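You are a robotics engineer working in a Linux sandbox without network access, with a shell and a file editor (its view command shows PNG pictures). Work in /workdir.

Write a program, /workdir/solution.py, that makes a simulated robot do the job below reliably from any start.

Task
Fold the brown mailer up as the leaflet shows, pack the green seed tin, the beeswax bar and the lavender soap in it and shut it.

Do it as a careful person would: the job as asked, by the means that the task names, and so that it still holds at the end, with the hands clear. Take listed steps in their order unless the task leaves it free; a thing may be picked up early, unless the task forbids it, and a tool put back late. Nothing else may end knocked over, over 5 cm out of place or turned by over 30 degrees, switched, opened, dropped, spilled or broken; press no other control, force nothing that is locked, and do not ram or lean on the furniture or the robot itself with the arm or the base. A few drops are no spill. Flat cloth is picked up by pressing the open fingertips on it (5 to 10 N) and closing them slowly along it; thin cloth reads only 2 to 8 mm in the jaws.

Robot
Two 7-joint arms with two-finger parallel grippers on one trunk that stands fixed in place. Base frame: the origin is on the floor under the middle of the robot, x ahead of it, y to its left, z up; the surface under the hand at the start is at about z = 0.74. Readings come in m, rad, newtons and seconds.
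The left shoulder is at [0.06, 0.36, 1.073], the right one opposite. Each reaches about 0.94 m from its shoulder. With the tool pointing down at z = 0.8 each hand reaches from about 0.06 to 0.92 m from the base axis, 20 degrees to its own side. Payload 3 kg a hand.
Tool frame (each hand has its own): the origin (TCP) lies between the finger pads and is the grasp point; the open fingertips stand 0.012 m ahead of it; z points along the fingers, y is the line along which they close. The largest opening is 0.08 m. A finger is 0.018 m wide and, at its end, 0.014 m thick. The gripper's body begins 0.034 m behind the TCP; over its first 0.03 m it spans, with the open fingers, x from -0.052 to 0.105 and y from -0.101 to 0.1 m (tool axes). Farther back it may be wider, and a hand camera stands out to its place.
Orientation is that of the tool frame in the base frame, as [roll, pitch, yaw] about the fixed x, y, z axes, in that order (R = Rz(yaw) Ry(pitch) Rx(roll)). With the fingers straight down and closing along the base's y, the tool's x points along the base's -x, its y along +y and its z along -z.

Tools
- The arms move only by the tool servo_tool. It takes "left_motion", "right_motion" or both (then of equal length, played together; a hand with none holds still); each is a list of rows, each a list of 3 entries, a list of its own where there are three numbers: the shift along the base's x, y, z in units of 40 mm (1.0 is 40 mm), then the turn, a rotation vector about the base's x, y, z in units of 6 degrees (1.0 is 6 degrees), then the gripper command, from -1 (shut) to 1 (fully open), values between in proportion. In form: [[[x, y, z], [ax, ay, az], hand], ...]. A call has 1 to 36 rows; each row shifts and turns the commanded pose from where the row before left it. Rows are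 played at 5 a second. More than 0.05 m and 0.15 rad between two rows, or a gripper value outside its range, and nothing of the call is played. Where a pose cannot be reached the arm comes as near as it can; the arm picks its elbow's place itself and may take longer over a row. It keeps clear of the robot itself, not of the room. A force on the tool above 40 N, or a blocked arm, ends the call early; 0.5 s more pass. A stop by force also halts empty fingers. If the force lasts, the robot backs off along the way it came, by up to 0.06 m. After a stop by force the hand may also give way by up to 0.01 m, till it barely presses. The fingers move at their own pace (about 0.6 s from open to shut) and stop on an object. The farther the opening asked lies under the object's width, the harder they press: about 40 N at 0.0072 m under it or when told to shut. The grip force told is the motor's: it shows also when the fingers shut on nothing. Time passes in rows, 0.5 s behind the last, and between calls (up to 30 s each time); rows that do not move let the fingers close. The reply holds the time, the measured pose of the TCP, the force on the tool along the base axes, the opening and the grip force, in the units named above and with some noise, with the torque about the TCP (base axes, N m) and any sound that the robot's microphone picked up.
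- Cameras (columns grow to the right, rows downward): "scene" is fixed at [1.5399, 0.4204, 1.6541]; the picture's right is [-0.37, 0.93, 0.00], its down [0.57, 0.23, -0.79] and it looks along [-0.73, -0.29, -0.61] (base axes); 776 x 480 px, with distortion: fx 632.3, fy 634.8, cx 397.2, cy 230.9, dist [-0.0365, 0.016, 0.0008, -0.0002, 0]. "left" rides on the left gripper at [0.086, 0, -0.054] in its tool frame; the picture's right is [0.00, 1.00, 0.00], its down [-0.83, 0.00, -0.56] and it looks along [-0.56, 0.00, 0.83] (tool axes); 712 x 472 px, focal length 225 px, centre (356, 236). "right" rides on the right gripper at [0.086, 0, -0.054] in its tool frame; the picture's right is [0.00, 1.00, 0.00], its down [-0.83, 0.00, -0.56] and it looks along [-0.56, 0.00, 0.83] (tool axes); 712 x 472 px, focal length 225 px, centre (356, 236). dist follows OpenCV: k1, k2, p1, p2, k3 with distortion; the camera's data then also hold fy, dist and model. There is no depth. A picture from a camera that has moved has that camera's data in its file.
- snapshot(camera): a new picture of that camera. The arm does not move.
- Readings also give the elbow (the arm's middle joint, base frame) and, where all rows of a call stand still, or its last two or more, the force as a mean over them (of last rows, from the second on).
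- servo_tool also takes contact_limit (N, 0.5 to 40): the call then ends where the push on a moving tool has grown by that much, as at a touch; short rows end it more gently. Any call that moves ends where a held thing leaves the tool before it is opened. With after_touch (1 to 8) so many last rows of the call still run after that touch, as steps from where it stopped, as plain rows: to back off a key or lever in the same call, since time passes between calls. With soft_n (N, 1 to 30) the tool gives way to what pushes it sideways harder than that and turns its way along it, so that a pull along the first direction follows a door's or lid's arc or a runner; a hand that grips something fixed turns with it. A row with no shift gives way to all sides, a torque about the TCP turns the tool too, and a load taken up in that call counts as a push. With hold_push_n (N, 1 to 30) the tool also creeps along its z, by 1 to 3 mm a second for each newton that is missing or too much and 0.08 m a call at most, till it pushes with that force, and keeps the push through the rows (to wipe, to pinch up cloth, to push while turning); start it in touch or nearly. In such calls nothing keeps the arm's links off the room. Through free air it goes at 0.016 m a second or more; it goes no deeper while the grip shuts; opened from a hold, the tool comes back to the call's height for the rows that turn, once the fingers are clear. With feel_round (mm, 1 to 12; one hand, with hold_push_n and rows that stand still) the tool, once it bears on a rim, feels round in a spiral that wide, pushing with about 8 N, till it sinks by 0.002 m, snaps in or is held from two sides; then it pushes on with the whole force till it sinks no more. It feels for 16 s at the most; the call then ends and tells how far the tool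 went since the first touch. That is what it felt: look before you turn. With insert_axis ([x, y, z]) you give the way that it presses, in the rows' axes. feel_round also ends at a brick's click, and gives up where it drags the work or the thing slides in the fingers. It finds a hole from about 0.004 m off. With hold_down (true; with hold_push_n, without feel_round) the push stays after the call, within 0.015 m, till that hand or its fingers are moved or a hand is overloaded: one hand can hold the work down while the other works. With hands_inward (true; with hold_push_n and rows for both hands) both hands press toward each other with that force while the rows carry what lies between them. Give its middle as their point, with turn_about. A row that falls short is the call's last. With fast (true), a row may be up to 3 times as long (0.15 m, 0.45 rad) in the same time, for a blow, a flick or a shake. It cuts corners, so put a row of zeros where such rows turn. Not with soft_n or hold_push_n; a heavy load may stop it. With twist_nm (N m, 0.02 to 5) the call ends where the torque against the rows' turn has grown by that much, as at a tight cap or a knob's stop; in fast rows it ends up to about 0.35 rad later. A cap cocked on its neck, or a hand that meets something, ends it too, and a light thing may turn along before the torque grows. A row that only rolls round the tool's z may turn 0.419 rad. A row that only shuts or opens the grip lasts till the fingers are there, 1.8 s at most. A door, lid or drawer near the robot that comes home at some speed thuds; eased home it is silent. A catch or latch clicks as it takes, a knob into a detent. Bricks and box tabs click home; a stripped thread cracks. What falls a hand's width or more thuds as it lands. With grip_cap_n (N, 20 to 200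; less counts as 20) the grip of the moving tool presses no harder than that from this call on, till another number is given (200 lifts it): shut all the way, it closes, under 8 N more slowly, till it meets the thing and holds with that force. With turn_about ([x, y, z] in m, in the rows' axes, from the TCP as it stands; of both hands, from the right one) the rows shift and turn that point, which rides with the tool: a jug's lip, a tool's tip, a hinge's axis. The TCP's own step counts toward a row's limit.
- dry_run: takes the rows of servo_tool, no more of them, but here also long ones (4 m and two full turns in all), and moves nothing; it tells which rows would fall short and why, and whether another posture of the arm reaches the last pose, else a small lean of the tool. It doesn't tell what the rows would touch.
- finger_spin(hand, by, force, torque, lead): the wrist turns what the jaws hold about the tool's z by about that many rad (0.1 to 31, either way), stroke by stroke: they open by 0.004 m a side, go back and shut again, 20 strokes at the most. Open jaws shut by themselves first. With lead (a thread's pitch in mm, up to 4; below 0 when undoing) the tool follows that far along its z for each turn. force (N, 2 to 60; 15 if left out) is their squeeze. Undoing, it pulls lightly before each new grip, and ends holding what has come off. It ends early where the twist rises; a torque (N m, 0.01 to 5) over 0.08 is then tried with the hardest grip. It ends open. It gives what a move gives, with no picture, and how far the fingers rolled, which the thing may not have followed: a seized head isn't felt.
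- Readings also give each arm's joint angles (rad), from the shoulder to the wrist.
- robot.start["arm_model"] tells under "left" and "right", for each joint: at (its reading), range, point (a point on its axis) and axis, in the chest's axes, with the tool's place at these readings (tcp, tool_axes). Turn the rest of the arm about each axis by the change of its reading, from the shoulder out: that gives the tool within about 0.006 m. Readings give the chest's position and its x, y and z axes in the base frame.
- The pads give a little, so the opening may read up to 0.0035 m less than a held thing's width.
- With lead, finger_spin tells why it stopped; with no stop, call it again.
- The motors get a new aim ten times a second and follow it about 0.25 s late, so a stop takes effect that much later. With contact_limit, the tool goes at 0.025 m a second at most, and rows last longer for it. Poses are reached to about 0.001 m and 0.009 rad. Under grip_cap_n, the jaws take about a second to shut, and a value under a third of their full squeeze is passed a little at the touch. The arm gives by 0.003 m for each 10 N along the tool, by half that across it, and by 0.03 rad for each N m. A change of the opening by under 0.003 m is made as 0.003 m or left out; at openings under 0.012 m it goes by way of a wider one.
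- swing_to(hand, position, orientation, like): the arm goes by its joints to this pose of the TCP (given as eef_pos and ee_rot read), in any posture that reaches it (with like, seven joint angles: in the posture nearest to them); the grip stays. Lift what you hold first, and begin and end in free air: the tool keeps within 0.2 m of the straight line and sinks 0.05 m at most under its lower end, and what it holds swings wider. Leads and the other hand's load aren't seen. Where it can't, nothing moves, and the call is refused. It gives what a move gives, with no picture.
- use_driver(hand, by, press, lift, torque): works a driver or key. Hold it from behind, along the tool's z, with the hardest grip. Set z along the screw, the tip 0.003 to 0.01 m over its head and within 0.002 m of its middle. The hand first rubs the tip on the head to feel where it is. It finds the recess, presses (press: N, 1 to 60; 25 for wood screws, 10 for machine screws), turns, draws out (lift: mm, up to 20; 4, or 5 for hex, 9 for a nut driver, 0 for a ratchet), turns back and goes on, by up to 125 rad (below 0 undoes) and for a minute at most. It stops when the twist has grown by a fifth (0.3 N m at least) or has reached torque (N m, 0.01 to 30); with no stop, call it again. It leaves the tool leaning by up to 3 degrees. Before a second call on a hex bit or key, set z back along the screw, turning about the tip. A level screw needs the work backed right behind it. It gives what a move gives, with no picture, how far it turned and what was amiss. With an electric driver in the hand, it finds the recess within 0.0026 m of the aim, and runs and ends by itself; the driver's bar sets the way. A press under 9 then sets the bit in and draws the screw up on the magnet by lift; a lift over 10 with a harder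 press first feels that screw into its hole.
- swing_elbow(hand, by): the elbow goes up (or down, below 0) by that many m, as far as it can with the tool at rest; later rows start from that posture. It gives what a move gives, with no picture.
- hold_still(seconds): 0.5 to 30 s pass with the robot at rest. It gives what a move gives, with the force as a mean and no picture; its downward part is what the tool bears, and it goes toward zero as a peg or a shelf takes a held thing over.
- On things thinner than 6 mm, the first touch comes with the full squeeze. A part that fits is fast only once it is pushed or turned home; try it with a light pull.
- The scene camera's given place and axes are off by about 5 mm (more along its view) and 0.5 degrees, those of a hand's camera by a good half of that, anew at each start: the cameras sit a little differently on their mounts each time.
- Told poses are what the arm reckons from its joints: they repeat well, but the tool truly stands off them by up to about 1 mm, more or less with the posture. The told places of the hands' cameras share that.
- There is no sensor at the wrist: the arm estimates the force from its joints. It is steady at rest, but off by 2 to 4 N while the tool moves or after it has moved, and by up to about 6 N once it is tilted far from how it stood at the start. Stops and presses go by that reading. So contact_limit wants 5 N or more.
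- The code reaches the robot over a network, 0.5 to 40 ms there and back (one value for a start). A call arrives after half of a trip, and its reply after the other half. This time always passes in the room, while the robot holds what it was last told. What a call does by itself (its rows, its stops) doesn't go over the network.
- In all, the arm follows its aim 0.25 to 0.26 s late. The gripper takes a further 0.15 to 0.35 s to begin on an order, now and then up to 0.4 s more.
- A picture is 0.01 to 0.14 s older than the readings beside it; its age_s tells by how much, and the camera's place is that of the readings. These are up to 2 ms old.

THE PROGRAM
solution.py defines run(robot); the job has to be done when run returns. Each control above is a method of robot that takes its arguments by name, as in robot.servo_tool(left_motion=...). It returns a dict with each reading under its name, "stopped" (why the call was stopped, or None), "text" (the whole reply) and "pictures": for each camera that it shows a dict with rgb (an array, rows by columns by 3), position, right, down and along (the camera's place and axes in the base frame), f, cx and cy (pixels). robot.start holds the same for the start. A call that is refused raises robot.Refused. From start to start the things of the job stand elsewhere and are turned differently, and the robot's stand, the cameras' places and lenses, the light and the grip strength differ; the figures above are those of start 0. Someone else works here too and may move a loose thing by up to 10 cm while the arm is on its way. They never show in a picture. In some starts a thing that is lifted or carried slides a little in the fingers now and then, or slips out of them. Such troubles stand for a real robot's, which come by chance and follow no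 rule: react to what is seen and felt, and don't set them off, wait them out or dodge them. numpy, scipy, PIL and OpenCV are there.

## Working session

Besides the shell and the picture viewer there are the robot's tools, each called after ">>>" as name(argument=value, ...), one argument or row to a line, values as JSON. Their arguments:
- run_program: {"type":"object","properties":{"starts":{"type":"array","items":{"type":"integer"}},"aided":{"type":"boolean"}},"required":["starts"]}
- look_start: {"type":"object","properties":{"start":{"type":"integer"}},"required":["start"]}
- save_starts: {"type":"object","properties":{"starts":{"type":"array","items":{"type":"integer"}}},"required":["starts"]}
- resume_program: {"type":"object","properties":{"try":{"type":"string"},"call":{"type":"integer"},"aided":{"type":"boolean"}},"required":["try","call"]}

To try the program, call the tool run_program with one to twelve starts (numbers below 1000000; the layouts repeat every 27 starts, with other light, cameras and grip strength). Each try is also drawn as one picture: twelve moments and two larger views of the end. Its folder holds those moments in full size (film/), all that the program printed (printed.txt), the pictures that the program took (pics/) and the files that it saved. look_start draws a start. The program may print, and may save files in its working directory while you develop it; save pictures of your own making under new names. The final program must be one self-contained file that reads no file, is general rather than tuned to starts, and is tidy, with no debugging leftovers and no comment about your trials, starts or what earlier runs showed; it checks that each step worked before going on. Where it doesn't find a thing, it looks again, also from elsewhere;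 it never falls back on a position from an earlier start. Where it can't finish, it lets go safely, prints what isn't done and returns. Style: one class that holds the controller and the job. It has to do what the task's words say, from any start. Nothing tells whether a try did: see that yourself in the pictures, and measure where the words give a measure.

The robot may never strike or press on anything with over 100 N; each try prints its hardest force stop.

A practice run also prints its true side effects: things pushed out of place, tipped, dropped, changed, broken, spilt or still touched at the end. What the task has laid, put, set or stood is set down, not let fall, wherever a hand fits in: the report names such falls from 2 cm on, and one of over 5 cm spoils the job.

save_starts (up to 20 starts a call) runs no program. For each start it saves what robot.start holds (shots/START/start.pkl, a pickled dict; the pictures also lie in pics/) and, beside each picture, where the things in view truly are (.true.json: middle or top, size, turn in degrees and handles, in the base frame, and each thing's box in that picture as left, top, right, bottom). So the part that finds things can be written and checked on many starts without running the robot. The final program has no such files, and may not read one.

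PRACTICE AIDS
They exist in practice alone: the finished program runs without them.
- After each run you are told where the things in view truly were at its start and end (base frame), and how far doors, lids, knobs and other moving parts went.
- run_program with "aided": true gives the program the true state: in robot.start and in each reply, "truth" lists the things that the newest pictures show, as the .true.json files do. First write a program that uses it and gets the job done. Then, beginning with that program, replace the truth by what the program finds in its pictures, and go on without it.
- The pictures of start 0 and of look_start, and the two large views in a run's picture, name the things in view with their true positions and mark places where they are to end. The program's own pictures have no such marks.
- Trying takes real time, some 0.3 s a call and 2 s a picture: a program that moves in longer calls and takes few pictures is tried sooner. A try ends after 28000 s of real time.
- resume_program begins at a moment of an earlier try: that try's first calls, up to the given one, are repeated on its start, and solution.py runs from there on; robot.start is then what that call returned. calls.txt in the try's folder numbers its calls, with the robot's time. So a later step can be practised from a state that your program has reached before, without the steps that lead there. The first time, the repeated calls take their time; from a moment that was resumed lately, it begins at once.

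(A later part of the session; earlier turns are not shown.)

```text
creasing the back wall: stopped in row 1 (right hand): the force on the tool passed its limit at 40 N (the readings are from after the stop); the commanded pose is now the measured one
The mailer is folded, packed and shut.

start 61: the program ran to its end; ended at 1250 s after 759 calls; force stops 1, the hardest at 41 N; side effects: none; picture: runs/077_start61/film.png
truly, at the start (base frame, m): brown mailer middle [0.551, 0.178, 0.741], turned -148.0 degrees; green seed tin middle [0.932, 0.212, 0.748], turned -115.0 degrees; brown mailer inside top [0.553, 0.174, 0.743], turned -148.0 degrees; beeswax bar middle [0.81, -0.023, 0.748], turned -38.0 degrees; lavender soap middle [0.354, 0.256, 0.749], turned -130.0 degrees; mailer leaflet middle [0.539, -0.217, 0.873], turned 179.0 degrees; brown mailer front wall middle [0.508, 0.245, 0.741], turned to 0.0 degrees (shut 90.0, open 0.0); brown mailer right front ear middle [0.414, 0.184, 0.741], turned to -0.0 degrees (shut 90.0, open 0.0); brown mailer right lid wing middle [0.55, -0.013, 0.741], turned to 0.0 degrees (shut 90.0, open 0.0); brown mailer right back ear middle [0.499, 0.05, 0.741], turned to 0.0 degrees (shut 90.0, open 0.0); brown mailer left front ear middle [0.604, 0.305, 0.741], turned to -0.0 degrees (shut 90.0, open 0.0); brown mailer right outer wall middle [0.448, 0.112, 0.741], turned to -0.0 degrees (shut 90.0, open 0.0); brown mailer right inner wall middle [0.394, 0.078, 0.741], turned to -0.0 degrees (shut 90.0, open 0.0); brown mailer right wall top middle [0.421, 0.094, 0.741], turned to -0.0 degrees (shut 90.0, open 0.0); brown mailer left outer wall middle [0.655, 0.243, 0.741], turned to -0.0 degrees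 (shut 90.0, open 0.0); brown mailer lid middle [0.637, 0.043, 0.741], turned to -0.0 degrees (shut 90.0, open 0.0)
truly, at the end (base frame, m): brown mailer middle [0.539, 0.128, 0.741], turned 1.0 degrees; mailer leaflet middle [0.539, -0.217, 0.873], turned 179.0 degrees; brown mailer left wall top middle [0.449, 0.127, 0.8], turned to 90.2 degrees (shut 90.0, open 0.0); brown mailer back wall middle [0.539, 0.179, 0.771], turned to 90.1 degrees (shut 90.0, open 0.0); brown mailer tuck flap middle [0.54, 0.079, 0.773], turned to 89.2 degrees (shut 90.0, open 0.0); brown mailer lid middle [0.539, 0.129, 0.799], turned to 90.3 degrees (shut 90.0, open 0.0); brown mailer front wall middle [0.54, 0.076, 0.77], turned to 90.0 degrees (shut 90.0, open 0.0); brown mailer left inner wall middle [0.453, 0.127, 0.771], turned to 89.1 degrees (shut 90.0, open 0.0); brown mailer left outer wall middle [0.446, 0.127, 0.771], turned to 89.5 degrees (shut 90.0, open 0.0); brown mailer right wall top middle [0.629, 0.129, 0.8], turned to 88.1 degrees (shut 90.0, open 0.0); brown mailer right lid wing middle [0.621, 0.13, 0.778], turned to 91.7 degrees (shut 90.0, open 0.0); brown mailer right inner wall middle [0.626, 0.128, 0.772], turned to 91.2 degrees (shut 90.0, open 0.0); brown mailer right outer wall middle [0.633, 0.129, 0.771], turned to 89.5 degrees (shut 90.0, open 0.0)
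truly, parts that move: brown mailer front wall turns from 90 (shut) to 0 (open) degrees: 0 at the start, 0 to 145.3 on the way, 90 at the end; brown mailer right front ear turns from 90 (shut) to 0 (open) degrees: -0 at the start, -20.2 to 162.9 on the way, 89.5 at the end; brown mailer right lid wing turns from 90 (shut) to 0 (open) degrees: 0 at the start, -1 to 154.8 on the way, 91.7 at the end; brown mailer right back ear turns from 90 (shut) to 0 (open) degrees: 0 at the start, -48.4 to 164 on the way, 89.5 at the end; brown mailer left front ear turns from 90 (shut) to 0 (open) degrees: -0 at the start, -20.2 to 163 on the way, 89.4 at the end; brown mailer right outer wall turns from 90 (shut) to 0 (open) degrees: -0 at the start, -0 to 90.6 on the way, 89.5 at the end; brown mailer right inner wall turns from 90 (shut) to 0 (open) degrees: -0 at the start, -0 to 108.5 on the way, 91.2 at the end; brown mailer right wall top turns from 90 (shut) to 0 (open) degrees: -0 at the start, -0 to 98.9 on the way, 88.1 at the end
making room: stopped in row 4 (left hand): the held thing left the tool; the commanded pose is now the measured one
standing both walls up: stopped in row 19 (right hand): the force on the tool passed its limit at 41 N (the readings are from after the stop); the commanded pose is now the measured one
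The mailer is folded, packed and shut.

start 62: the program ran to its end; ended at 1119 s after 649 calls; force stops 2, the hardest at 40 N; side effects: none; picture: runs/077_start62/film.png
truly, at the start (base frame, m): brown mailer middle [0.523, 0.143, 0.741], turned -135.0 degrees; green seed tin middle [0.845, 0.244, 0.748], turned 173.0 degrees; brown mailer inside top [0.526, 0.14, 0.743], turned -135.0 degrees; beeswax bar middle [0.805, 0.147, 0.748], turned -176.0 degrees; lavender soap middle [0.285, 0.121, 0.749], turned 9.0 degrees; brown mailer tuck flap middle [0.688, -0.024, 0.741], turned to -0.0 degrees (shut 90.0, open 0.0); brown mailer right lid wing middle [0.562, -0.043, 0.741], turned to 0.0 degrees (shut 90.0, open 0.0); brown mailer lid middle [0.635, 0.03, 0.741], turned to -0.0 degrees (shut 90.0, open 0.0); mailer leaflet middle [0.65, -0.26, 0.873], turned 178.0 degrees; brown mailer left front ear middle [0.547, 0.278, 0.741], turned to -0.0 degrees (shut 90.0, open 0.0); brown mailer back wall middle [0.58, 0.086, 0.741], turned to -0.0 degrees (shut 90.0, open 0.0); brown mailer right back ear middle [0.499, 0.008, 0.741], turned to 0.0 degrees (shut 90.0, open 0.0); brown mailer front wall middle [0.467, 0.2, 0.741], turned to 0.0 degrees (shut 90.0, open 0.0); brown mailer left lid wing middle [0.709, 0.102, 0.741], turned to 0.0 degrees (shut 90.0, open 0.0); brown mailer left outer wall middle [0.61, 0.229, 0.741], turned to -0.0 degrees (shut 90.0, open 0.0); brown mailer left wall top middle [0.633, 0.252, 0.741], turned to -0.0 degrees (shut 90.0, open 0.0)
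truly, at the end (base frame, m): brown mailer middle [0.549, 0.128, 0.741], turned 0.0 degrees; brown mailer left wall top middle [0.459, 0.128, 0.799], turned to 92.2 degrees (shut 90.0, open 0.0); brown mailer back wall middle [0.549, 0.179, 0.771], turned to 90.6 degrees (shut 90.0, open 0.0); brown mailer front wall middle [0.55, 0.076, 0.77], turned to 89.4 degrees (shut 90.0, open 0.0); brown mailer lid middle [0.549, 0.129, 0.798], turned to 91.5 degrees (shut 90.0, open 0.0); mailer leaflet middle [0.65, -0.26, 0.873], turned 178.0 degrees; brown mailer left inner wall middle [0.463, 0.128, 0.771], turned to 87.0 degrees (shut 90.0, open 0.0); brown mailer left outer wall middle [0.456, 0.128, 0.771], turned to 89.5 degrees (shut 90.0, open 0.0); brown mailer right wall top middle [0.64, 0.129, 0.8], turned to 86.4 degrees (shut 90.0, open 0.0); brown mailer right lid wing middle [0.63, 0.13, 0.777], turned to 93.9 degrees (shut 90.0, open 0.0); brown mailer right inner wall middle [0.636, 0.129, 0.772], turned to 92.9 degrees (shut 90.0, open 0.0); brown mailer right outer wall middle [0.643, 0.129, 0.771], turned to 89.5 degrees (shut 90.0, open 0.0)
truly, parts that move: brown mailer tuck flap turns from 90 (shut) to 0 (open) degrees: -0 at the start, -2.3 to 116 on the way, 88 at the end; brown mailer right lid wing turns from 90 (shut) to 0 (open) degrees: 0 at the start, -1.1 to 158.5 on the way, 93.9 at the end; brown mailer lid turns from 90 (shut) to 0 (open) degrees: -0 at the start, -50.2 to 91.5 on the way, 91.5 at the end; brown mailer left front ear turns from 90 (shut) to 0 (open) degrees: -0 at the start, -21.5 to 162.7 on the way, 89.4 at the end; brown mailer back wall turns from 90 (shut) to 0 (open) degrees: -0 at the start, -0 to 154 on the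 way, 90.6 at the end; brown mailer right back ear turns from 90 (shut) to 0 (open) degrees: 0 at the start, -50.9 to 164.6 on the way, 89.5 at the end; brown mailer front wall turns from 90 (shut) to 0 (open) degrees: 0 at the start, 0 to 145.8 on the way, 89.4 at the end; brown mailer left lid wing turns from 90 (shut) to 0 (open) degrees: 0 at the start, 0 to 160.4 on the way, 95.4 at the end
creasing the back wall: stopped in row 6 (right hand): the force on the tool passed its limit at 40 N (the readings are from after the stop); the commanded pose is now the measured one
The mailer is folded, packed and shut.

start 63: the program ran to its end; ended at 1039 s after 604 calls; force stops 0; side effects: none; picture: runs/077_start63/film.png
truly, at the start (base frame, m): brown mailer middle [0.645, 0.033, 0.741], turned 118.0 degrees; green seed tin middle [0.846, 0.139, 0.748], turned -104.0 degrees; brown mailer inside top [0.642, 0.031, 0.743], turned 118.0 degrees; beeswax bar middle [0.857, -0.002, 0.748], turned -124.0 degrees; lavender soap middle [0.302, 0.1, 0.749], turned -35.0 degrees; brown mailer left lid wing middle [0.554, -0.133, 0.741], turned to 0.0 degrees (shut 90.0, open 0.0); brown mailer left back ear middle [0.629, -0.103, 0.741], turned to 0.0 degrees (shut 90.0, open 0.0); mailer leaflet middle [0.616, -0.362, 0.873], turned -177.0 degrees; brown mailer lid middle [0.505, -0.042, 0.741], turned to -0.0 degrees (shut 90.0, open 0.0); brown mailer back wall middle [0.574, -0.005, 0.741], turned to -0.0 degrees (shut 90.0, open 0.0); brown mailer left outer wall middle [0.703, -0.075, 0.741], turned to -0.0 degrees (shut 90.0, open 0.0); brown mailer left wall top middle [0.719, -0.103, 0.741], turned to -0.0 degrees (shut 90.0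, open 0.0); brown mailer right inner wall middle [0.557, 0.197, 0.741], turned to -0.0 degrees (shut 90.0, open 0.0); brown mailer right front ear middle [0.661, 0.17, 0.741], turned to -0.0 degrees (shut 90.0, open 0.0); brown mailer tuck flap middle [0.439, -0.078, 0.741], turned to -0.0 degrees (shut 90.0, open 0.0); brown mailer left inner wall middle [0.734, -0.131, 0.741], turned to -0.0 degrees (shut 90.0, open 0.0)
truly, at the end (base frame, m): brown mailer left wall top middle [0.468, 0.073, 0.799], turned to 90.6 degrees (shut 90.0, open 0.0); brown mailer back wall middle [0.558, 0.125, 0.771], turned to 90.6 degrees (shut 90.0, open 0.0); brown mailer lid middle [0.558, 0.075, 0.798], turned to 91.5 degrees (shut 90.0, open 0.0); brown mailer front wall middle [0.559, 0.022, 0.77], turned to 89.3 degrees (shut 90.0, open 0.0); brown mailer tuck flap middle [0.559, 0.026, 0.77], turned to 88.0 degrees (shut 90.0, open 0.0); mailer leaflet middle [0.616, -0.362, 0.873], turned -177.0 degrees; brown mailer left lid wing middle [0.477, 0.075, 0.777], turned to 91.2 degrees (shut 90.0, open 0.0); brown mailer left inner wall middle [0.472, 0.073, 0.771], turned to 88.7 degrees (shut 90.0, open 0.0); brown mailer left outer wall middle [0.465, 0.073, 0.771], turned to 89.5 degrees (shut 90.0, open 0.0); brown mailer right wall top middle [0.649, 0.075, 0.8], turned to 89.4 degrees (shut 90.0, open 0.0); brown mailer right lid wing middle [0.64, 0.077, 0.777], turned to 92.2 degrees (shut 90.0, open 0.0); brown mailer right inner wall middle [0.645, 0.075, 0.771], turned to 89.9 degrees (shut 90.0, open 0.0); brown mailer right outer wall middle [0.652, 0.075, 0.771], turned to 89.5 degrees (shut 90.0, open 0.0)
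truly, parts that move: brown mailer left lid wing turns from 90 (shut) to 0 (open) degrees: 0 at the start, 0 to 153.1 on the way, 91.2 at the end; brown mailer left back ear turns from 90 (shut) to 0 (open) degrees: 0 at the start, -44 to 163.8 on the way, 89.5 at the end; brown mailer lid turns from 90 (shut) to 0 (open) degrees: -0 at the start, -48.2 to 91.5 on the way, 91.5 at the end; brown mailer back wall turns from 90 (shut) to 0 (open) degrees: -0 at the start, -0 to 151.9 on the way, 90.6 at the end; brown mailer left outer wall turns from 90 (shut) to 0 (open) degrees: -0 at the start, -0 to 91.1 on the way, 89.5 at the end; brown mailer left wall top turns from 90 (shut) to 0 (open) degrees: -0 at the start, -0 to 95.3 on the way, 90.6 at the end; brown mailer right inner wall turns from 90 (shut) to 0 (open) degrees: -0 at the start, -0 to 108.4 on the way, 89.9 at the end; brown mailer right front ear turns from 90 (shut) to 0 (open) degrees: -0 at the start, -21.4 to 162 on the way, 89.4 at the end
The mailer is folded, packed and shut.

start 66: the program ran to its end; ended at 1011 s after 580 calls; force stops 0; side effects: none; picture: runs/077_start66/film.png
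truly, at the start (base frame, m): brown mailer middle [0.65, 0.282, 0.741], turned -72.0 degrees; green seed tin middle [0.644, 0.582, 0.748], turned 119.0 degrees; brown mailer inside top [0.654, 0.283, 0.743], turned -72.0 degrees; beeswax bar middle [0.755, 0.548, 0.748], turned 91.0 degrees; lavender soap middle [0.618, -0.024, 0.749], turned 4.0 degrees; brown mailer left inner wall middle [0.592, 0.459, 0.741], turned to -0.0 degrees (shut 90.0, open 0.0); brown mailer left front ear middle [0.54, 0.364, 0.741], turned to -0.0 degrees (shut 90.0, open 0.0); brown mailer left wall top middle [0.602, 0.429, 0.741], turned to -0.0 degrees (shut 90.0, open 0.0); brown mailer left outer wall middle [0.612, 0.398, 0.741], turned to -0.0 degrees (shut 90.0, open 0.0); brass wing nut middle [0.628, 0.685, 0.764], turned -90.0 degrees; oak stave middle [0.612, 0.767, 0.8], turned -180.0 degrees; brown mailer left back ear middle [0.69, 0.413, 0.741], turned to 0.0 degrees (shut 90.0, open 0.0); brown mailer right front ear middle [0.61, 0.15, 0.741], turned to -0.0 degrees (shut 90.0, open 0.0); brass wing nut middle [0.68, 0.685, 0.764], turned -90.0 degrees; brown mailer front wall middle [0.574, 0.257, 0.741], turned to 0.0 degrees (shut 90.0, open 0.0); black spacer tube middle [0.735, 0.685, 0.802], turned -90.0 degrees
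truly, at the end (base frame, m): brown mailer left wall top middle [0.567, 0.017, 0.8], turned to 89.6 degrees (shut 90.0, open 0.0); brown mailer left lid wing middle [0.575, 0.019, 0.776], turned to 90.7 degrees (shut 90.0, open 0.0); brown mailer back wall middle [0.657, 0.069, 0.771], turned to 90.8 degrees (shut 90.0, open 0.0); brown mailer left outer wall middle [0.564, 0.017, 0.771], turned to 89.5 degrees (shut 90.0, open 0.0); brown mailer lid middle [0.657, 0.019, 0.798], turned to 91.5 degrees (shut 90.0, open 0.0); brown mailer front wall middle [0.658, -0.034, 0.77], turned to 89.4 degrees (shut 90.0, open 0.0); brown mailer right wall top middle [0.747, 0.019, 0.8], turned to 86.1 degrees (shut 90.0, open 0.0); brown mailer right inner wall middle [0.744, 0.019, 0.772], turned to 93.2 degrees (shut 90.0, open 0.0); brown mailer right outer wall middle [0.751, 0.019, 0.771], turned to 89.5 degrees (shut 90.0, open 0.0)
truly, parts that move: brown mailer left inner wall turns from 90 (shut) to 0 (open) degrees: -0 at the start, -0.6 to 109 on the way, 89.7 at the end; brown mailer left front ear turns from 90 (shut) to 0 (open) degrees: -0 at the start, -20.4 to 164 on the way, 89.4 at the end; brown mailer left wall top turns from 90 (shut) to 0 (open) degrees: -0 at the start, -0.9 to 93.2 on the way, 89.6 at the end; brown mailer left outer wall turns from 90 (shut) to 0 (open) degrees: -0 at the start, -0 to 90.8 on the way, 89.5 at the end; brown mailer left back ear turns from 90 (shut) to 0 (open) degrees: 0 at the start, -31.9 to 163.9 on the way, 89.4 at the end; brown mailer right front ear turns from 90 (shut) to 0 (open) degrees: -0 at the start, -20.4 to 162.8 on the way, 89.4 at the end; brown mailer front wall turns from 90 (shut) to 0 (open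) degrees: 0 at the start, 0 to 145.3 on the way, 89.4 at the end; brown mailer right inner wall turns from 90 (shut) to 0 (open) degrees: -0 at the start, -0 to 108.6 on the way, 93.2 at the end
The mailer is folded, packed and shut.

start 68: the program ran to its end; ended at 1203 s after 704 calls; force stops 1, the hardest at 59 N; side effects: none; picture: runs/077_start68/film.png
truly, at the start (base frame, m): brown mailer middle [0.621, -0.043, 0.742], turned 172.0 degrees; green seed tin middle [0.871, 0.072, 0.748], turned 52.0 degrees; brown mailer inside top [0.621, -0.047, 0.743], turned 172.0 degrees; beeswax bar middle [0.893, -0.077, 0.748], turned 81.0 degrees; lavender soap middle [0.347, -0.061, 0.749], turned -107.0 degrees; mailer leaflet middle [0.632, -0.403, 0.873], turned 174.0 degrees; brown mailer tuck flap middle [0.587, -0.275, 0.742], turned to -0.0 degrees (shut 90.0, open 0.0); brown mailer right front ear middle [0.522, 0.052, 0.742], turned to -0.0 degrees (shut 90.0, open 0.0); brown mailer lid middle [0.598, -0.201, 0.742], turned to 0.0 degrees (shut 90.0, open 0.0); brown mailer right lid wing middle [0.496, -0.186, 0.742], turned to 0.0 degrees (shut 90.0, open 0.0); brown mailer left lid wing middle [0.7, -0.216, 0.742], turned to 0.0 degrees (shut 90.0, open 0.0); brown mailer front wall middle [0.633, 0.037, 0.742], turned to 0.0 degrees (shut 90.0, open 0.0); brown mailer right wall top middle [0.468, -0.02, 0.741], turned to 0.0 degrees (shut 90.0, open 0.0); brown mailer right outer wall middle [0.5, -0.025, 0.742], turned to -0.0 degrees (shut 90.0, open 0.0); brown mailer right inner wall middle [0.437, -0.016, 0.741], turned to 0.0 degrees (shut 90.0, open 0.0); brown mailer back wall middle [0.61, -0.123, 0.741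], turned to 0.0 degrees (shut 90.0, open 0.0)
truly, at the end (base frame, m): brown mailer middle [0.562, 0.037, 0.741], turned 0.0 degrees; brown mailer left wall top middle [0.471, 0.037, 0.8], turned to 88.7 degrees (shut 90.0, open 0.0); brown mailer back wall middle [0.561, 0.088, 0.771], turned to 90.7 degrees (shut 90.0, open 0.0); brown mailer lid middle [0.562, 0.038, 0.798], turned to 91.5 degrees (shut 90.0, open 0.0); brown mailer front wall middle [0.562, -0.015, 0.77], turned to 89.4 degrees (shut 90.0, open 0.0); brown mailer tuck flap middle [0.562, -0.012, 0.77], turned to 88.0 degrees (shut 90.0, open 0.0); mailer leaflet middle [0.632, -0.403, 0.873], turned 174.0 degrees; brown mailer left inner wall middle [0.475, 0.037, 0.771], turned to 90.5 degrees (shut 90.0, open 0.0); brown mailer left outer wall middle [0.468, 0.037, 0.771], turned to 89.5 degrees (shut 90.0, open 0.0); brown mailer right wall top middle [0.652, 0.037, 0.8], turned to 90.2 degrees (shut 90.0, open 0.0); brown mailer right lid wing middle [0.643, 0.039, 0.777], turned to 92.8 degrees (shut 90.0, open 0.0); brown mailer right inner wall middle [0.648, 0.037, 0.771], turned to 89.1 degrees (shut 90.0, open 0.0); brown mailer right outer wall middle [0.655, 0.037, 0.771], turned to 89.5 degrees (shut 90.0, open 0.0)
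truly, parts that move: brown mailer tuck flap turns from 90 (shut) to 0 (open) degrees: -0 at the start, -1.5 to 116 on the way, 88 at the end; brown mailer right front ear turns from 90 (shut) to 0 (open) degrees: -0 at the start, -22.3 to 163.8 on the way, 89.4 at the end; brown mailer lid turns from 90 (shut) to 0 (open) degrees: 0 at the start, -49.4 to 91.5 on the way, 91.5 at the end; brown mailer right lid wing turns from 90 (shut) to 0 (open) degrees: 0 at the start, -1 to 157.1 on the way, 92.8 at the end; brown mailer left lid wing turns from 90 (shut) to 0 (open) degrees: 0 at the start, 0 to 156.3 on the way, 93.2 at the end; brown mailer front wall turns from 90 (shut) to 0 (open) degrees: 0 at the start, 0 to 146.1 on the way, 89.4 at the end; brown mailer right wall top turns from 90 (shut) to 0 (open) degrees: 0 at the start, -0.1 to 98.8 on the way, 90.2 at the end; brown mailer right outer wall turns from 90 (shut) to 0 (open) degrees: -0 at the start, -0 to 90.6 on the way, 89.5 at the end
standing both walls up: stopped in row 19 (right hand): the force on the tool passed its limit at 59 N (the readings are from after the stop); the commanded pose is now the measured one
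The mailer is folded, packed and shut.

start 76: the program ran to its end; ended at 1048 s after 599 calls; force stops 0; side effects: none; picture: runs/077_start76/film.png
truly, at the start (base frame, m): brown mailer middle [0.56, -0.015, 0.741], turned 165.0 degrees; green seed tin middle [0.812, 0.056, 0.748], turned -166.0 degrees; brown mailer inside top [0.558, -0.019, 0.743], turned 165.0 degrees; beeswax bar middle [0.827, -0.176, 0.748], turned -148.0 degrees; lavender soap middle [0.308, -0.119, 0.749], turned -3.0 degrees; mailer leaflet middle [0.553, -0.383, 0.873], turned 175.0 degrees; brown mailer tuck flap middle [0.499, -0.242, 0.741], turned to -0.0 degrees (shut 90.0, open 0.0); brown mailer lid middle [0.518, -0.169, 0.741], turned to -0.0 degrees (shut 90.0, open 0.0); brown mailer right lid wing middle [0.419, -0.143, 0.741], turned to 0.0 degrees (shut 90.0, open 0.0); brown mailer left lid wing middle [0.618, -0.196, 0.741], turned to 0.0 degrees (shut 90.0, open 0.0); brown mailer back wall middle [0.539, -0.093, 0.741], turned to -0.0 degrees (shut 90.0, open 0.0); brown mailer right back ear middle [0.43, -0.063, 0.741], turned to 0.0 degrees (shut 90.0, open 0.0); brown mailer left back ear middle [0.648, -0.121, 0.741], turned to 0.0 degrees (shut 90.0, open 0.0); brown mailer front wall middle [0.58, 0.062, 0.741], turned to 0.0 degrees (shut 90.0, open 0.0); brown mailer left front ear middle [0.689, 0.032, 0.741], turned to -0.0 degrees (shut 90.0, open 0.0); brown mailer right outer wall middle [0.441, 0.016, 0.741], turned to -0.0 degrees (shut 90.0, open 0.0)
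truly, at the end (base frame, m): brown mailer middle [0.559, 0.043, 0.741], turned 1.0 degrees; mailer leaflet middle [0.553, -0.383, 0.873], turned 175.0 degrees; brown mailer left wall top middle [0.468, 0.041, 0.8], turned to 89.0 degrees (shut 90.0, open 0.0); brown mailer back wall middle [0.558, 0.094, 0.771], turned to 90.6 degrees (shut 90.0, open 0.0); brown mailer front wall middle [0.56, -0.009, 0.77], turned to 89.3 degrees (shut 90.0, open 0.0); brown mailer tuck flap middle [0.56, -0.006, 0.771], turned to 88.2 degrees (shut 90.0, open 0.0); brown mailer lid middle [0.559, 0.043, 0.798], turned to 91.3 degrees (shut 90.0, open 0.0); brown mailer left inner wall middle [0.472, 0.041, 0.771], turned to 90.3 degrees (shut 90.0, open 0.0); brown mailer left outer wall middle [0.465, 0.041, 0.771], turned to 89.5 degrees (shut 90.0, open 0.0); brown mailer right wall top middle [0.649, 0.044, 0.8], turned to 88.9 degrees (shut 90.0, open 0.0); brown mailer right lid wing middle [0.639, 0.046, 0.777], turned to 95.2 degrees (shut 90.0, open 0.0); brown mailer right inner wall middle [0.645, 0.044, 0.771], turned to 90.4 degrees (shut 90.0, open 0.0); brown mailer right outer wall middle [0.652, 0.044, 0.771], turned to 89.5 degrees (shut 90.0, open 0.0)
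truly, parts that move: brown mailer tuck flap turns from 90 (shut) to 0 (open) degrees: -0 at the start, -0.5 to 117.5 on the way, 88.2 at the end; brown mailer lid turns from 90 (shut) to 0 (open) degrees: -0 at the start, -47.5 to 91.3 on the way, 91.3 at the end; brown mailer right lid wing turns from 90 (shut) to 0 (open) degrees: 0 at the start, -1.1 to 159.9 on the way, 95.2 at the end; brown mailer left lid wing turns from 90 (shut) to 0 (open) degrees: 0 at the start, -0.2 to 157.4 on the way, 93.8 at the end; brown mailer back wall turns from 90 (shut) to 0 (open) degrees: -0 at the start, -0 to 152.8 on the way, 90.6 at the end; brown mailer right back ear turns from 90 (shut) to 0 (open) degrees: 0 at the start, -46.6 to 165.3 on the way, 89.4 at the end; brown mailer left back ear turns from 90 (shut) to 0 (open) degrees: 0 at the start, -46.6 to 163.3 on the way, 89.4 at the end; brown mailer front wall turns from 90 (shut) to 0 (open) degrees: 0 at the start, 0 to 145.4 on the way, 89.3 at the end
The mailer is folded, packed and shut.
```

```bash
cd /workdir; cp -r src bak/src_077; for r in 077_start68 077_start61 076_start41 076_start46; do echo "#### $r"; n=$(grep -n "TROUBLE.*fold_walls" runs/$r/log.txt | head -1 | cut -d: -f1); sed -n "$((n-5)),$((n+2))p" runs/$r/log.txt | cut -c1-270; done; grep -n "def fold_walls" job.py
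```

```text
#### 077_start68
  262 382s lift_off:469<fold_walls:1532<tried:1844 r [-11.3 -23.6  22.7] e[-1.3 -1.6 -1.3] F[-0.6 -5.1 -1.1] g0.0 bw=138 lid=-47 
  263 386s fold_walls:1533<tried:1844 r [   0.1 -119.2   33.9] e[ 0.1 -0.1 -0.4] F[ 0.1 -0.6  1.4] g0.0 bw=142 lid=-21 rbe=-12 lbe=-12 x=563 
  264 388s fold_walls:1534<tried:1844 l [ 2.  16.  24.9] e[2.  0.9 9.5] F[-1.5  6.  17.2] g0.0 bw=146 rbe=-21 lbe=-21 
  265 397s wait:453<fold_walls:1535<tried:1844 l [ 2.  14.2 21.8] e[ 2.  -0.9  6.4] F[ 2.3  0.6 10.5] g0.0 | r [  -0.3 -119.3   34.4] e[-0.3 -0.2  0.1] F[ 0.  -1.   1.5] g0.0 bw=151 rbe=-39 lbe=-39 
  266 401s fold_walls:1536<tried:1844 r [  3.7 -47.4  55.8] e[  3.7 -12.1  18.2] F[ 0.3 -2.6  4.6] g9.2 fw=99 bw=149 lid=-34 STOP stopped in row 19 (right hand): the force on the tool passed its limit at 59 N (the readings are from after th
TROUBLE RuntimeError('stopped in row 19 (right hand): the force on the tool passed its limit at 59 N (the readings are from after the stop); the commanded pose is now the measured one') move:422<go:433<work:437<fold_walls:1536
-- standing both walls up: fw=99 bw=149 lid=-34 rbe=-40 lbe=-40 x=564 y=-31 yaw=4 tinX=308 tinY=113 barX=283 barY=22 soapX=288 soapY=-70 leafletX=632 leafletY=-403 est [561.5 -30.    3.2  37.2  48.3  -1.   -0.   -1.2  -1.5  -0.1   0.5  -0.6  -0.6  -1.1  -0.7   0.6   0.4
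  267 402s recover:1824<recover:1971<tried:1844 l [ 3.5 17.3 23.7] e[0.5 0.1 0.4] F[-0.1  3.9  6.3] g0.0 | r [  2.9 -46.6  55.9] e[-0.8  0.8  0.1] F[ 0.8 -5.5  3.4] g0.2 rbe=-36 lbe=-36 
#### 077_start61
  307 444s lift_off:469<fold_walls:1532<tried:1844 r [-10.2 -24.3  22.9] e[-0.2 -2.3 -1.1] F[-0.4 -2.  -4.1] g0.0 bw=139 lid=-46 x=569 
  308 447s fold_walls:1533<tried:1844 r [   0.1 -118.9   34.1] e[ 0.1  0.1 -0.2] F[-0.4  0.2 -1.4] g0.0 bw=143 lid=-21 rbe=-14 lbe=-14 
  309 450s fold_walls:1534<tried:1844 l [ 1.4 14.7 24.8] e[ 1.4 -0.3  9.3] F[-1.3  4.8 18.6] g0.0 bw=147 rbe=-22 lbe=-22 y=113 
  310 458s wait:453<fold_walls:1535<tried:1844 l [ 1.3 13.1 21.8] e[ 1.3 -1.9  6.3] F[ 1.3 -0.1 12.1] g0.0 | r [  -0.  -119.9   34.4] e[-0.  -0.8  0.1] F[-0.5  1.5 -0.8] g0.0 bw=151 rbe=-39 lbe=-39 
  311 462s fold_walls:1536<tried:1844 r [  3.2 -49.1  52.9] e[  3.2 -13.9  15.3] F[ 0.3 -3.1 -0.6] g9.6 fw=101 bw=150 lid=-33 rbe=-41 lbe=-41 x=571 y=116 yaw=4 STOP stopped in row 19 (right hand): the force on the tool passed its limit at 41 N (the readings are from aft
TROUBLE RuntimeError('stopped in row 19 (right hand): the force on the tool passed its limit at 41 N (the readings are from after the stop); the commanded pose is now the measured one') move:422<go:433<work:437<fold_walls:1536
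-- standing both walls up: fw=101 bw=150 lid=-33 rbe=-41 lbe=-41 x=571 y=116 yaw=4 tinX=277 tinY=28 barX=290 barY=113 soapX=360 soapY=-8 leafletX=539 leafletY=-217 est [568.1 117.1   3.3  38.6  45.8   0.6   0.    0.2  -0.3   1.1  -0.4  -1.9   0.2   0.8  -0.1   1.5   0.3
  312 463s recover:1824<recover:1971<tried:1844 l [ 2.5 16.  23.5] e[0.2 0.  0.2] F[0.  2.1 5.7] g0.0 | r [  2.1 -48.4  53.4] e[-1.   0.8  0.5] F[-1.8 -2.  -2.1] g0.0 rbe=-37 lbe=-37 
#### 076_start41
  323 536s lift_off:466<fold_walls:1511<tried:1821 r [-10.3 -23.4  23. ] e[-0.3 -1.4 -1. ] F[ 0.7 -2.9 -1.6] g0.0 lid=-55 y=-64 
  324 540s fold_walls:1512<tried:1821 r [  -0.2 -119.7   34.2] e[-0.2 -0.7 -0.1] F[1.9 0.7 1.6] g0.0 bw=147 lid=-27 rbe=-29 lbe=-29 
  325 542s fold_walls:1513<tried:1821 l [ 1.7 14.8 21.5] e[ 1.7 -0.2  6. ] F[ 0.3  0.6 11. ] g0.0 bw=150 rbe=-35 lbe=-35 y=-66 
  326 551s wait:450<fold_walls:1514<tried:1821 l [ 1.6 13.8 19.5] e[ 1.6 -1.3  4. ] F[ 2.4 -2.8  6.9] g0.0 | r [  -0.1 -119.8   34.5] e[-0.1 -0.7  0.2] F[1.9 0.6 1.7] g0.0 bw=153 rbe=-48 lbe=-48 
  327 555s fold_walls:1515<tried:1821 r [  2.9 -52.   51.8] e[  2.9 -16.7  14.2] F[ 3.3 -2.5 -0.6] g0.0 fw=98 lid=-34 x=577 y=-64 tilt=2 STOP stopped in row 18 (right hand): the force on the tool passed its limit at 45 N (the readings are from after th
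TROUBLE RuntimeError('stopped in row 18 (right hand): the force on the tool passed its limit at 45 N (the readings are from after the stop); the commanded pose is now the measured one') move:419<go:430<work:434<fold_walls:1515
-- standing both walls up: fw=98 bw=153 lid=-34 rbe=-49 lbe=-49 x=577 y=-64 yaw=4 tilt=2 tinX=343 tinY=-235 barX=284 barY=16 soapX=288 soapY=-72 leafletX=632 leafletY=-403 est [575.6 -62.    3.2  38.3  88.8 -22.7   0.7  -1.  -25.2   0.5   0.1  -1.3   0.1  -0.8 -24.8   0
  328 556s recover:1801<recover:1948<tried:1821 l [ 2.3 16.9 21.4] e[0.  0.1 0.2] F[-0.1 -0.1  2.2] g0.0 | r [  2.8 -51.3  52.4] e[-0.2  0.7  0.6] F[ 3.4 -2.8 -0.4] g0.0  
#### 076_start46
  230 356s lift_off:466<fold_walls:1511<tried:1821 r [-10.4 -23.6  21.9] e[-0.4 -1.6 -2.1] F[-2.7 -3.6 -3.3] g0.0 bw=139 lid=-47 
  231 359s fold_walls:1512<tried:1821 r [   0.1 -119.1   34.5] e[ 0.1 -0.1  0.2] F[-1.2  0.5 -1.9] g0.0 bw=143 lid=-22 rbe=-14 lbe=-14 y=103 
  232 362s fold_walls:1513<tried:1821 l [ 2.1 15.8 24.3] e[2.1 0.8 8.8] F[-3.6  6.4 19.4] g0.0 bw=147 rbe=-22 lbe=-22 
  233 370s wait:450<fold_walls:1514<tried:1821 l [ 2.  13.7 20.7] e[ 2.  -1.4  5.2] F[ 1.9  0.3 10.3] g0.0 | r [   0.  -119.6   33.7] e[ 0.  -0.6 -0.6] F[-0.9  0.2 -2.2] g0.0 bw=152 rbe=-44 lbe=-44 
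  234 374s fold_walls:1515<tried:1821 r [  4.1 -48.3  53.4] e[  4.1 -13.1  15.8] F[-2.5 -2.7 -5. ] g0.0 fw=99 lid=-34 rbe=-48 lbe=-48 x=565 y=105 tilt=2 STOP stopped in row 19 (right hand): the force on the tool passed its limit at 43 N (the readings are from after th
TROUBLE RuntimeError('stopped in row 19 (right hand): the force on the tool passed its limit at 43 N (the readings are from after the stop); the commanded pose is now the measured one') move:419<go:430<work:434<fold_walls:1515
-- standing both walls up: fw=99 bw=152 lid=-34 rbe=-48 lbe=-48 x=565 y=105 yaw=4 tilt=2 tinX=392 tinY=-104 barX=305 barY=18 soapX=283 soapY=105 leafletX=698 leafletY=-326 est [561.8 104.5   3.2  37.5  46.4   0.8   0.2   0.4  -0.1   0.8  -0.4  -1.1   0.5   0.3   0.3   0
  235 375s recover:1801<recover:1948<tried:1821 l [ 3.1 17.6 22.8] e[-0. -0.  0.] F[-1.8  4.3  5.9] g0.0 | r [  4.  -48.3  53.5] e[-0.1  0.1  0.1] F[-2.8 -3.  -3.9] g0.0  
1512:    def fold_walls(self):
```

```bash
cd /workdir && for r in 077_start59 077_start62; do echo "#### $r"; for n in $(grep -n "^TROUBLE" runs/$r/log.txt | cut -d: -f1); do sed -n "$((n-4)),$((n))p" runs/$r/log.txt | cut -c1-290; echo; done; done; for d in runs/077_*; do echo "$d strokes $(grep -c 'travel:5[0-9]*<push_round' $d/log.txt) $(grep -h -- '-- packing the lav' $d/log.txt | tail -1 | grep -o ' x=.*leafletX\| x=.* est' | cut -c1-100)"; done
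```

```text
#### 077_start59
  91 126s travel:525<push_round:1424<lay_out:1379 l [187.5  72.2  51.1] e F[-0.3  2.1  1.6] g76.6  
  92 128s travel:532<push_round:1424<lay_out:1379 l [188.7  72.8  49.7] e[ 0.7  0.5 -0.9] F[-0.9  1.1  1.4] g0.0  
  93 129s push_round:1426<lay_out:1379<tried:1844 l [188.2  72.3   4.5] e[ 0.2  0.  -0.1] F[-0.5  0.4  0.5] g0.0  
  94 130s push_round:1427<lay_out:1379<tried:1844 l [188.2  71.6   0.3] e[100.1 182.1  -0.3] F[-1.5  1.6  0.5] g0.0 | r [ 8.4 53.5  3.7] e[-0.6  2.   3.4] F[ 0.2 -0.9  2.3] g0.0  STOP stopped in row 3 (left hand): the force on the tool passed its limit at 40 N (the readings are from after 
TROUBLE RuntimeError('stopped in row 3 (left hand): the force on the tool passed its limit at 40 N (the readings are from after the stop); the commanded pose is now the measured one') move:422<go:433<push_round:1427<lay_out:1379

  198 LOOK look:924<take_hold:1267<crease_back:1497 1s [199, -43] moved [-0.6 -0.2  0.1]  ERR [ 0.1  0.3 -0.1] 
  199 294s take_hold:1268<crease_back:1497<tried:1844 r [ 60.2 -67.1  70.4] e[0.2 0.2 0.6] F[ 0.6  0.4 -0.7] g36.0  
  200 296s take_hold:1269<crease_back:1497<tried:1844 r [ 59.2 -58.6  36.2] e[-0.8  1.5  0.7] F[ 0.3 -0.1  0.5] g36.0  
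  201 297s grip:450<take_hold:1271<crease_back:1497 l [-64.9  84.5   6.1] e[-0.5  0.2  7.6] F[-2.2  0.4  0.7] g0.0 | r [ 60.2 -59.9  36.8] e[0.2 0.2 1.3] F[ 1.3  0.5 -1. ] g2.9  STOP stopped in row 1 (right hand): the force on the tool passed its limit at 40 N (the readings are from after 
TROUBLE RuntimeError('stopped in row 1 (right hand): the force on the tool passed its limit at 40 N (the readings are from after the stop); the commanded pose is now the measured one') move:422<go:433<grip:450<take_hold:1271<crease_back:1497

#### 077_start62
  168 271s lift_off:469<crease_back:1504<tried:1844 l [-65.1  84.7  34.7] e[ 0.3  0.3 -0.3] F[-1.  -1.8  0. ] g0.0  
  169 274s crease_back:1505<tried:1844 l [-65.4 299.5  90.2] e[-0.4 -0.5  0.2] F[ 1.  -1.  -0.8] g0.0  
  170 276s crease_back:1506<tried:1844 r [ 61.1 -52.   53.3] e[1.1 0.3 0. ] F[-2.6  0.5 -0.1] g2.7 fw=77 bw=46 y=74 tilt=9 
  171 278s crease_back:1507<tried:1844 r [ 60.4 -53.1  37.2] e[0.4 0.7 1.8] F[-0.6  0.9  0.2] g2.7 fw=85 tilt=0 STOP stopped in row 6 (right hand): the force on the tool passed its limit at 40 N (the readings are from after the
TROUBLE RuntimeError('stopped in row 6 (right hand): the force on the tool passed its limit at 40 N (the readings are from after the stop); the commanded pose is now the measured one') move:422<go:433<work:437<crease_back:1507

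runs/077_start54 strokes 10  x=612 y=71 yaw=-91 tinX=610 tinY=25 barX=613 barY=122 soapX=611 soapY=76 leafletX=482 leafletY=-362
runs/077_start55 strokes 8  x=617 y=66 yaw=-91 tinX=616 tinY=20 barX=616 barY=117 soapX=619 soapY=71 leafletX=632 leafletY=-379
runs/077_start56 strokes 11  x=615 y=133 yaw=-90 tinX=615 tinY=87 barX=612 barY=185 soapX=616 soapY=138 leafletX=503 leafletY=-3
runs/077_start57 strokes 4  x=615 y=88 yaw=-91 tinX=615 tinY=42 barX=616 barY=140 soapX=617 soapY=92 leafletX=562 leafletY=-351
runs/077_start58 strokes 4  x=668 y=2 yaw=-92 tinX=667 tinY=-43 barX=672 barY=54 soapX=669 soapY=6 leafletX=1082 leafletY=171 e
runs/077_start59 strokes 8  x=615 y=69 yaw=-91 tinX=614 tinY=22 barX=618 barY=122 soapX=618 soapY=74 leafletX=519 leafletY=-369
runs/077_start61 strokes 6  x=617 y=233 yaw=-88 tinX=619 tinY=188 barX=615 barY=285 soapX=618 soapY=238 leafletX=539 leafletY=-
runs/077_start62 strokes 8  x=619 y=184 yaw=-89 tinX=621 tinY=138 barX=619 barY=236 soapX=621 soapY=188 leafletX=650 leafletY=-
runs/077_start63 strokes 6  x=616 y=74 yaw=-94 tinX=612 tinY=27 barX=621 barY=125 soapX=617 soapY=78 leafletX=616 leafletY=-362
runs/077_start66 strokes 2  x=658 y=181 yaw=-89 tinX=657 tinY=135 barX=657 barY=233 soapX=658 soapY=185 leafletX=1066 leafletY=
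runs/077_start68 strokes 8  x=641 y=36 yaw=-90 tinX=641 tinY=-10 barX=642 barY=88 soapX=642 soapY=41 leafletX=632 leafletY=-403
runs/077_start76 strokes 9  x=617 y=52 yaw=-92 tinX=616 tinY=6 barX=620 barY=104 soapX=617 soapY=58 leafletX=553 leafletY=-383 
```

```bash
cd /workdir && awk '/== step 5/,/== step 6/' runs/077_start63/log.txt | cut -c1-250; for d in runs/077_* runs/076_*; do echo "$d $(grep -h -- '-- creasing' $d/log.txt | tail -1 | cut -c1-60) | $(grep -h -- '-- standing' $d/log.txt | tail -1 | cut -c1-60)"; done
```

```text
== step 5 standing both walls up at call 177
  178 277s travel:525<pin:1439<fold_walls:1526 r [-10.  -21.3  91. ] e F[1.4 1.  0.8] g0.0  
  181 LOOK look:924<pin:1440<fold_walls:1526 1s [252, 252, -36] moved [ 0.1  0.9 -0. ]  ERR [-0.1 -0.4 -0.2] 
  182 280s pin:1441<fold_walls:1526<tried:1844 r [-10.  -21.9  11.7] e[0.  0.1 0.7] F[0.  0.5 1.3] g0.0  
  183 281s press:462<pin:1442<fold_walls:1526 r [-10.2 -21.8   2.5] e[-0.2  0.2  1.6] F[ 1.  -0.4  4.4] g0.0  
  184 282s press:462<pin:1442<fold_walls:1526 r [-10.1 -21.7   2.4] e[-0.1  0.3  4.5] F[-2.4 -2.5 12.2] g0.0  
  185 284s press:462<fold_walls:1527<tried:1844 r [ -9.4 -21.3   5.6] e[ 0.6  0.7 10.5] F[-3.4  3.  25. ] g0.0 y=33 
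  186 285s press:462<fold_walls:1527<tried:1844 r [ -9.4 -21.3   5.7] e[0.6 0.7 7.5] F[-0.7  4.4 17.2] g0.0  
  187 287s travel:525<fold_walls:1528<tried:1844 l [ -0.2 271.5 184.9] e F[-3.5  2.2  1.9] g0.0  
  188 290s fold_walls:1529<tried:1844 l [ -0.5 124.5  25.8] e[-0.5 -1.5 -0.7] F[-3.   3.5  1.9] g0.0 bw=56 
  189 296s fold_walls:1530<tried:1844 l [ 1.6 20.8 29.6] e[1.6 3.3 8.6] F[-6.4 12.8 21.8] g0.0 bw=137 lid=-43 rbe=-4 lbe=-4 x=567 y=29 
  190 299s wait:453<fold_walls:1531<tried:1844 l [ 1.6 20.5 29.1] e[1.6 3.1 8.2] F[-6.1 12.  21.2] g0.0 | r [ -8.7 -23.9   5.7] e[ 1.3 -1.9  7.5] F[-2.1 -1.4 18.6] g0.0 rbe=-7 lbe=-7 
  191 300s lift_off:469<fold_walls:1532<tried:1844 r [-10.8 -23.5  22.6] e[-0.8 -1.5 -1.4] F[ 0.2 -1.7 -1. ] g0.0 bw=139 lid=-48 
  192 303s fold_walls:1533<tried:1844 r [  -1.1 -119.4   33.9] e[-1.1 -0.4 -0.4] F[-0.4  1.1  0.3] g0.0 bw=143 lid=-22 rbe=-15 lbe=-15 
  193 306s fold_walls:1534<tried:1844 l [ 1.6 14.5 25. ] e[ 1.6 -0.5  9.5] F[-5.   7.3 19.5] g0.0 bw=147 rbe=-22 lbe=-22 y=26 
  194 314s wait:453<fold_walls:1535<tried:1844 l [ 1.6 12.3 21.8] e[ 1.6 -2.7  6.3] F[-1.7  2.8 11.2] g0.0 | r [  -1.2 -119.4   33.8] e[-1.2 -0.3 -0.5] F[-0.3  1.   0.1] g0.0 bw=152 rbe=-42 lbe=-42 
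  195 319s fold_walls:1536<tried:1844 r [  0.2 -37.7  37.4] e[ 0.2 -2.5 -0.2] F[ 0.2 -3.6  1.1] g0.0 fw=122 lid=-41 rbe=-44 lbe=-44 
  196 320s fold_walls:1537<tried:1844 l [-0.5 23.  30.4] e[-0.5 -1.7  0.5] F[-0.7  2.   2.5] g0.0 | r [  0.  -22.1  28.9] e[ 0.  -1.1  3. ] F[-2.2 -3.9  8.1] g0.0 fw=138 bw=137 lid=-25 rfe=-3 rbe=-23 lfe=-3 lbe=-23 y=31 
  197 321s fold_walls:1539<tried:1844 r [  0.4 -19.6  27. ] e[ 0.4 -2.7  7.4] F[-6.5 -7.2 17.4] g0.0 fw=143 lid=-30 rfe=-10 lfe=-10 
  198 334s wait:453<fold_walls:1540<tried:1844 l [-0.2 23.8 31. ] e[-0.2 -0.8  1.1] F[-0.7  3.7  3.9] g0.0 | r [  0.2 -17.9  25. ] e[ 0.2 -1.1  5.4] F[-3.  -3.  13.3] g0.0 fw=146 rfe=-21 lfe=-21 
  199 336s fold_walls:1542<tried:1844 l [ -0.6 103.8  43.3] e[-0.6 -2.   0.3] F[-2.5  0.6  2.1] g0.0 | r [  -0.5 -106.8   42.4] e[-0.5 -1.1 -0.7] F[0.1 1.7 0.5] g0.0 fw=87 bw=88 lid=-22 rfe=-9 lfe=-9 y=33 
  200 338s fold_walls:1543<tried:1844 l [ -1.2 211.7 124.8] e[-1.2 -1.2 -0.8] F[-1.3  1.1  1.3] g0.0 | r [  -0.3 -115.9   93.9] e[-0.3 -0.3 -0. ] F[ 0.5 -0.4 -0.2] g0.0  
  201 340s travel:525<park:560<review:933 l [-43.8 204.9 315.3] e F[-1.7  0.4 -0.3] g0.0  
  202 342s travel:525<park:560<review:933 r [ -76.5 -193.5  314.8] e F[0.2 1.5 0.9] g0.0  
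  205 LOOK review:935<fold_walls:1546<tried:1844 3s [284, 284, -19] moved [1.1 1.1 0.1] fw=86 bw=88 lid=-21 ERR [-0.2 -0.5 -0.2] 
-- standing both walls up: fw=87 bw=88 lid=-22 rfe=-9 rbe=-23 lfe=-9 lbe=-23 x=566 y=32 yaw=5 tinX=321 tinY=-71 barX=286 barY=15 soapX=299 soapY=103 leafletX=616 leafletY=-362 est [565.6  31.9   4.9  86.4  87.9 -21.2  -0.6  -9.1 -20.3   0.2   0.3  -0
== ok standing both walls up tries 1 real 111s
== step 6 folding the ears in at call 205
runs/077_start54 -- creasing the back wall: fw=39 bw=46 x=561 y=-3 yaw=3 tinX | -- standing both walls up: fw=86 bw=89 lid=-21 rfe=-7 rbe=-2
runs/077_start55 -- creasing the back wall: fw=38 bw=47 x=573 y=-24 yaw=4 tin | -- standing both walls up: fw=88 bw=87 lid=-25 rfe=-13 rbe=-
runs/077_start56 -- creasing the back wall: fw=38 bw=47 x=570 y=92 yaw=4 tinX | -- standing both walls up: fw=87 bw=90 lid=-21 rfe=-9 rbe=-2
runs/077_start57 -- creasing the back wall: fw=39 bw=47 x=555 y=2 tinX=253 ti | -- standing both walls up: fw=88 bw=89 lid=-20 rfe=-11 rbe=-
runs/077_start58 -- creasing the back wall: fw=38 bw=46 x=657 y=-21 tinX=825  | -- standing both walls up: fw=86 bw=86 lid=-20 rfe=-8 rbe=-1
runs/077_start59 -- creasing the back wall: fw=39 bw=47 x=560 y=11 yaw=4 tinX | -- standing both walls up: fw=88 bw=88 lid=-20 rfe=-11 rbe=-
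runs/077_start61 -- creasing the back wall: fw=38 bw=47 x=557 y=98 yaw=2 tinX | -- standing both walls up: fw=86 bw=89 lid=-24 rfe=-8 rbe=-2
runs/077_start62 -- creasing the back wall: fw=85 bw=46 x=573 y=73 tinX=345 t | -- standing both walls up: fw=87 bw=89 lid=-23 rfe=-9 rbe=-2
runs/077_start63 -- creasing the back wall: fw=39 bw=46 x=565 y=31 yaw=5 tinX | -- standing both walls up: fw=87 bw=88 lid=-22 rfe=-9 rbe=-2
runs/077_start66 -- creasing the back wall: fw=37 bw=47 x=649 y=7 yaw=12 tinX | -- standing both walls up: fw=86 bw=86 lid=-21 rfe=-8 rbe=-1
runs/077_start68 -- creasing the back wall: fw=37 bw=47 x=561 y=-30 yaw=3 tin | -- standing both walls up: fw=87 bw=88 lid=-24 rfe=-10 rbe=-
runs/077_start76 -- creasing the back wall: fw=39 bw=46 x=569 y=-8 yaw=4 tinX | -- standing both walls up: fw=87 bw=88 lid=-22 rfe=-8 rbe=-2
runs/076_start32 -- creasing the back wall: fw=39 bw=47 x=561 y=14 yaw=7 tinX | -- standing both walls up: fw=87 bw=88 lid=-22 rfe=-10 rbe=-
runs/076_start33 -- creasing the back wall: fw=39 bw=47 x=552 y=42 yaw=2 tinX | -- standing both walls up: fw=87 bw=89 lid=-22 rfe=-8 rbe=-2
runs/076_start36 -- creasing the back wall: fw=38 bw=47 x=565 y=11 yaw=4 tinX | -- standing both walls up: fw=87 bw=88 lid=-24 rfe=-10 rbe=-
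runs/076_start38 -- creasing the back wall: fw=38 bw=47 x=566 y=94 yaw=3 tinX | -- standing both walls up: fw=86 bw=89 lid=-21 rfe=-6 rbe=-2
runs/076_start41 -- creasing the back wall: fw=39 bw=47 x=565 y=-34 yaw=3 tin | -- standing both walls up: fw=88 bw=89 lid=-27 rfe=-12 rbe=-
runs/076_start46 -- creasing the back wall: fw=37 bw=47 x=561 y=105 yaw=3 tin | -- standing both walls up: fw=86 bw=89 lid=-26 rfe=-8 rbe=-2
runs/076_start48 -- creasing the back wall: fw=38 bw=46 x=561 yaw=4 tinX=285  | -- standing both walls up: fw=87 bw=88 lid=-21 rfe=-8 rbe=-2
runs/076_start49 -- creasing the back wall: fw=38 bw=47 x=574 y=-14 yaw=3 tin | -- standing both walls up: fw=86 bw=88 lid=-21 rfe=-7 rbe=-2
runs/076_start50 -- creasing the back wall: fw=38 bw=47 x=568 y=-89 yaw=5 tin | -- standing both walls up: fw=87 bw=86 lid=-21 rfe=-10 rbe=-
runs/076_start51 -- creasing the back wall: fw=38 bw=47 x=558 y=5 yaw=5 tinX= | -- standing both walls up: fw=86 bw=87 lid=-21 rfe=-8 rbe=-1
runs/076_start52 -- creasing the back wall: fw=38 bw=46 x=528 y=151 yaw=-5 ti | -- standing both walls up: fw=87 bw=90 lid=-24 rfe=-8 rbe=-3
runs/076_start53 -- creasing the back wall: fw=39 bw=47 x=581 y=77 yaw=5 tinX | -- standing both walls up: fw=86 bw=88 lid=-21 rfe=-7 rbe=-2
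```

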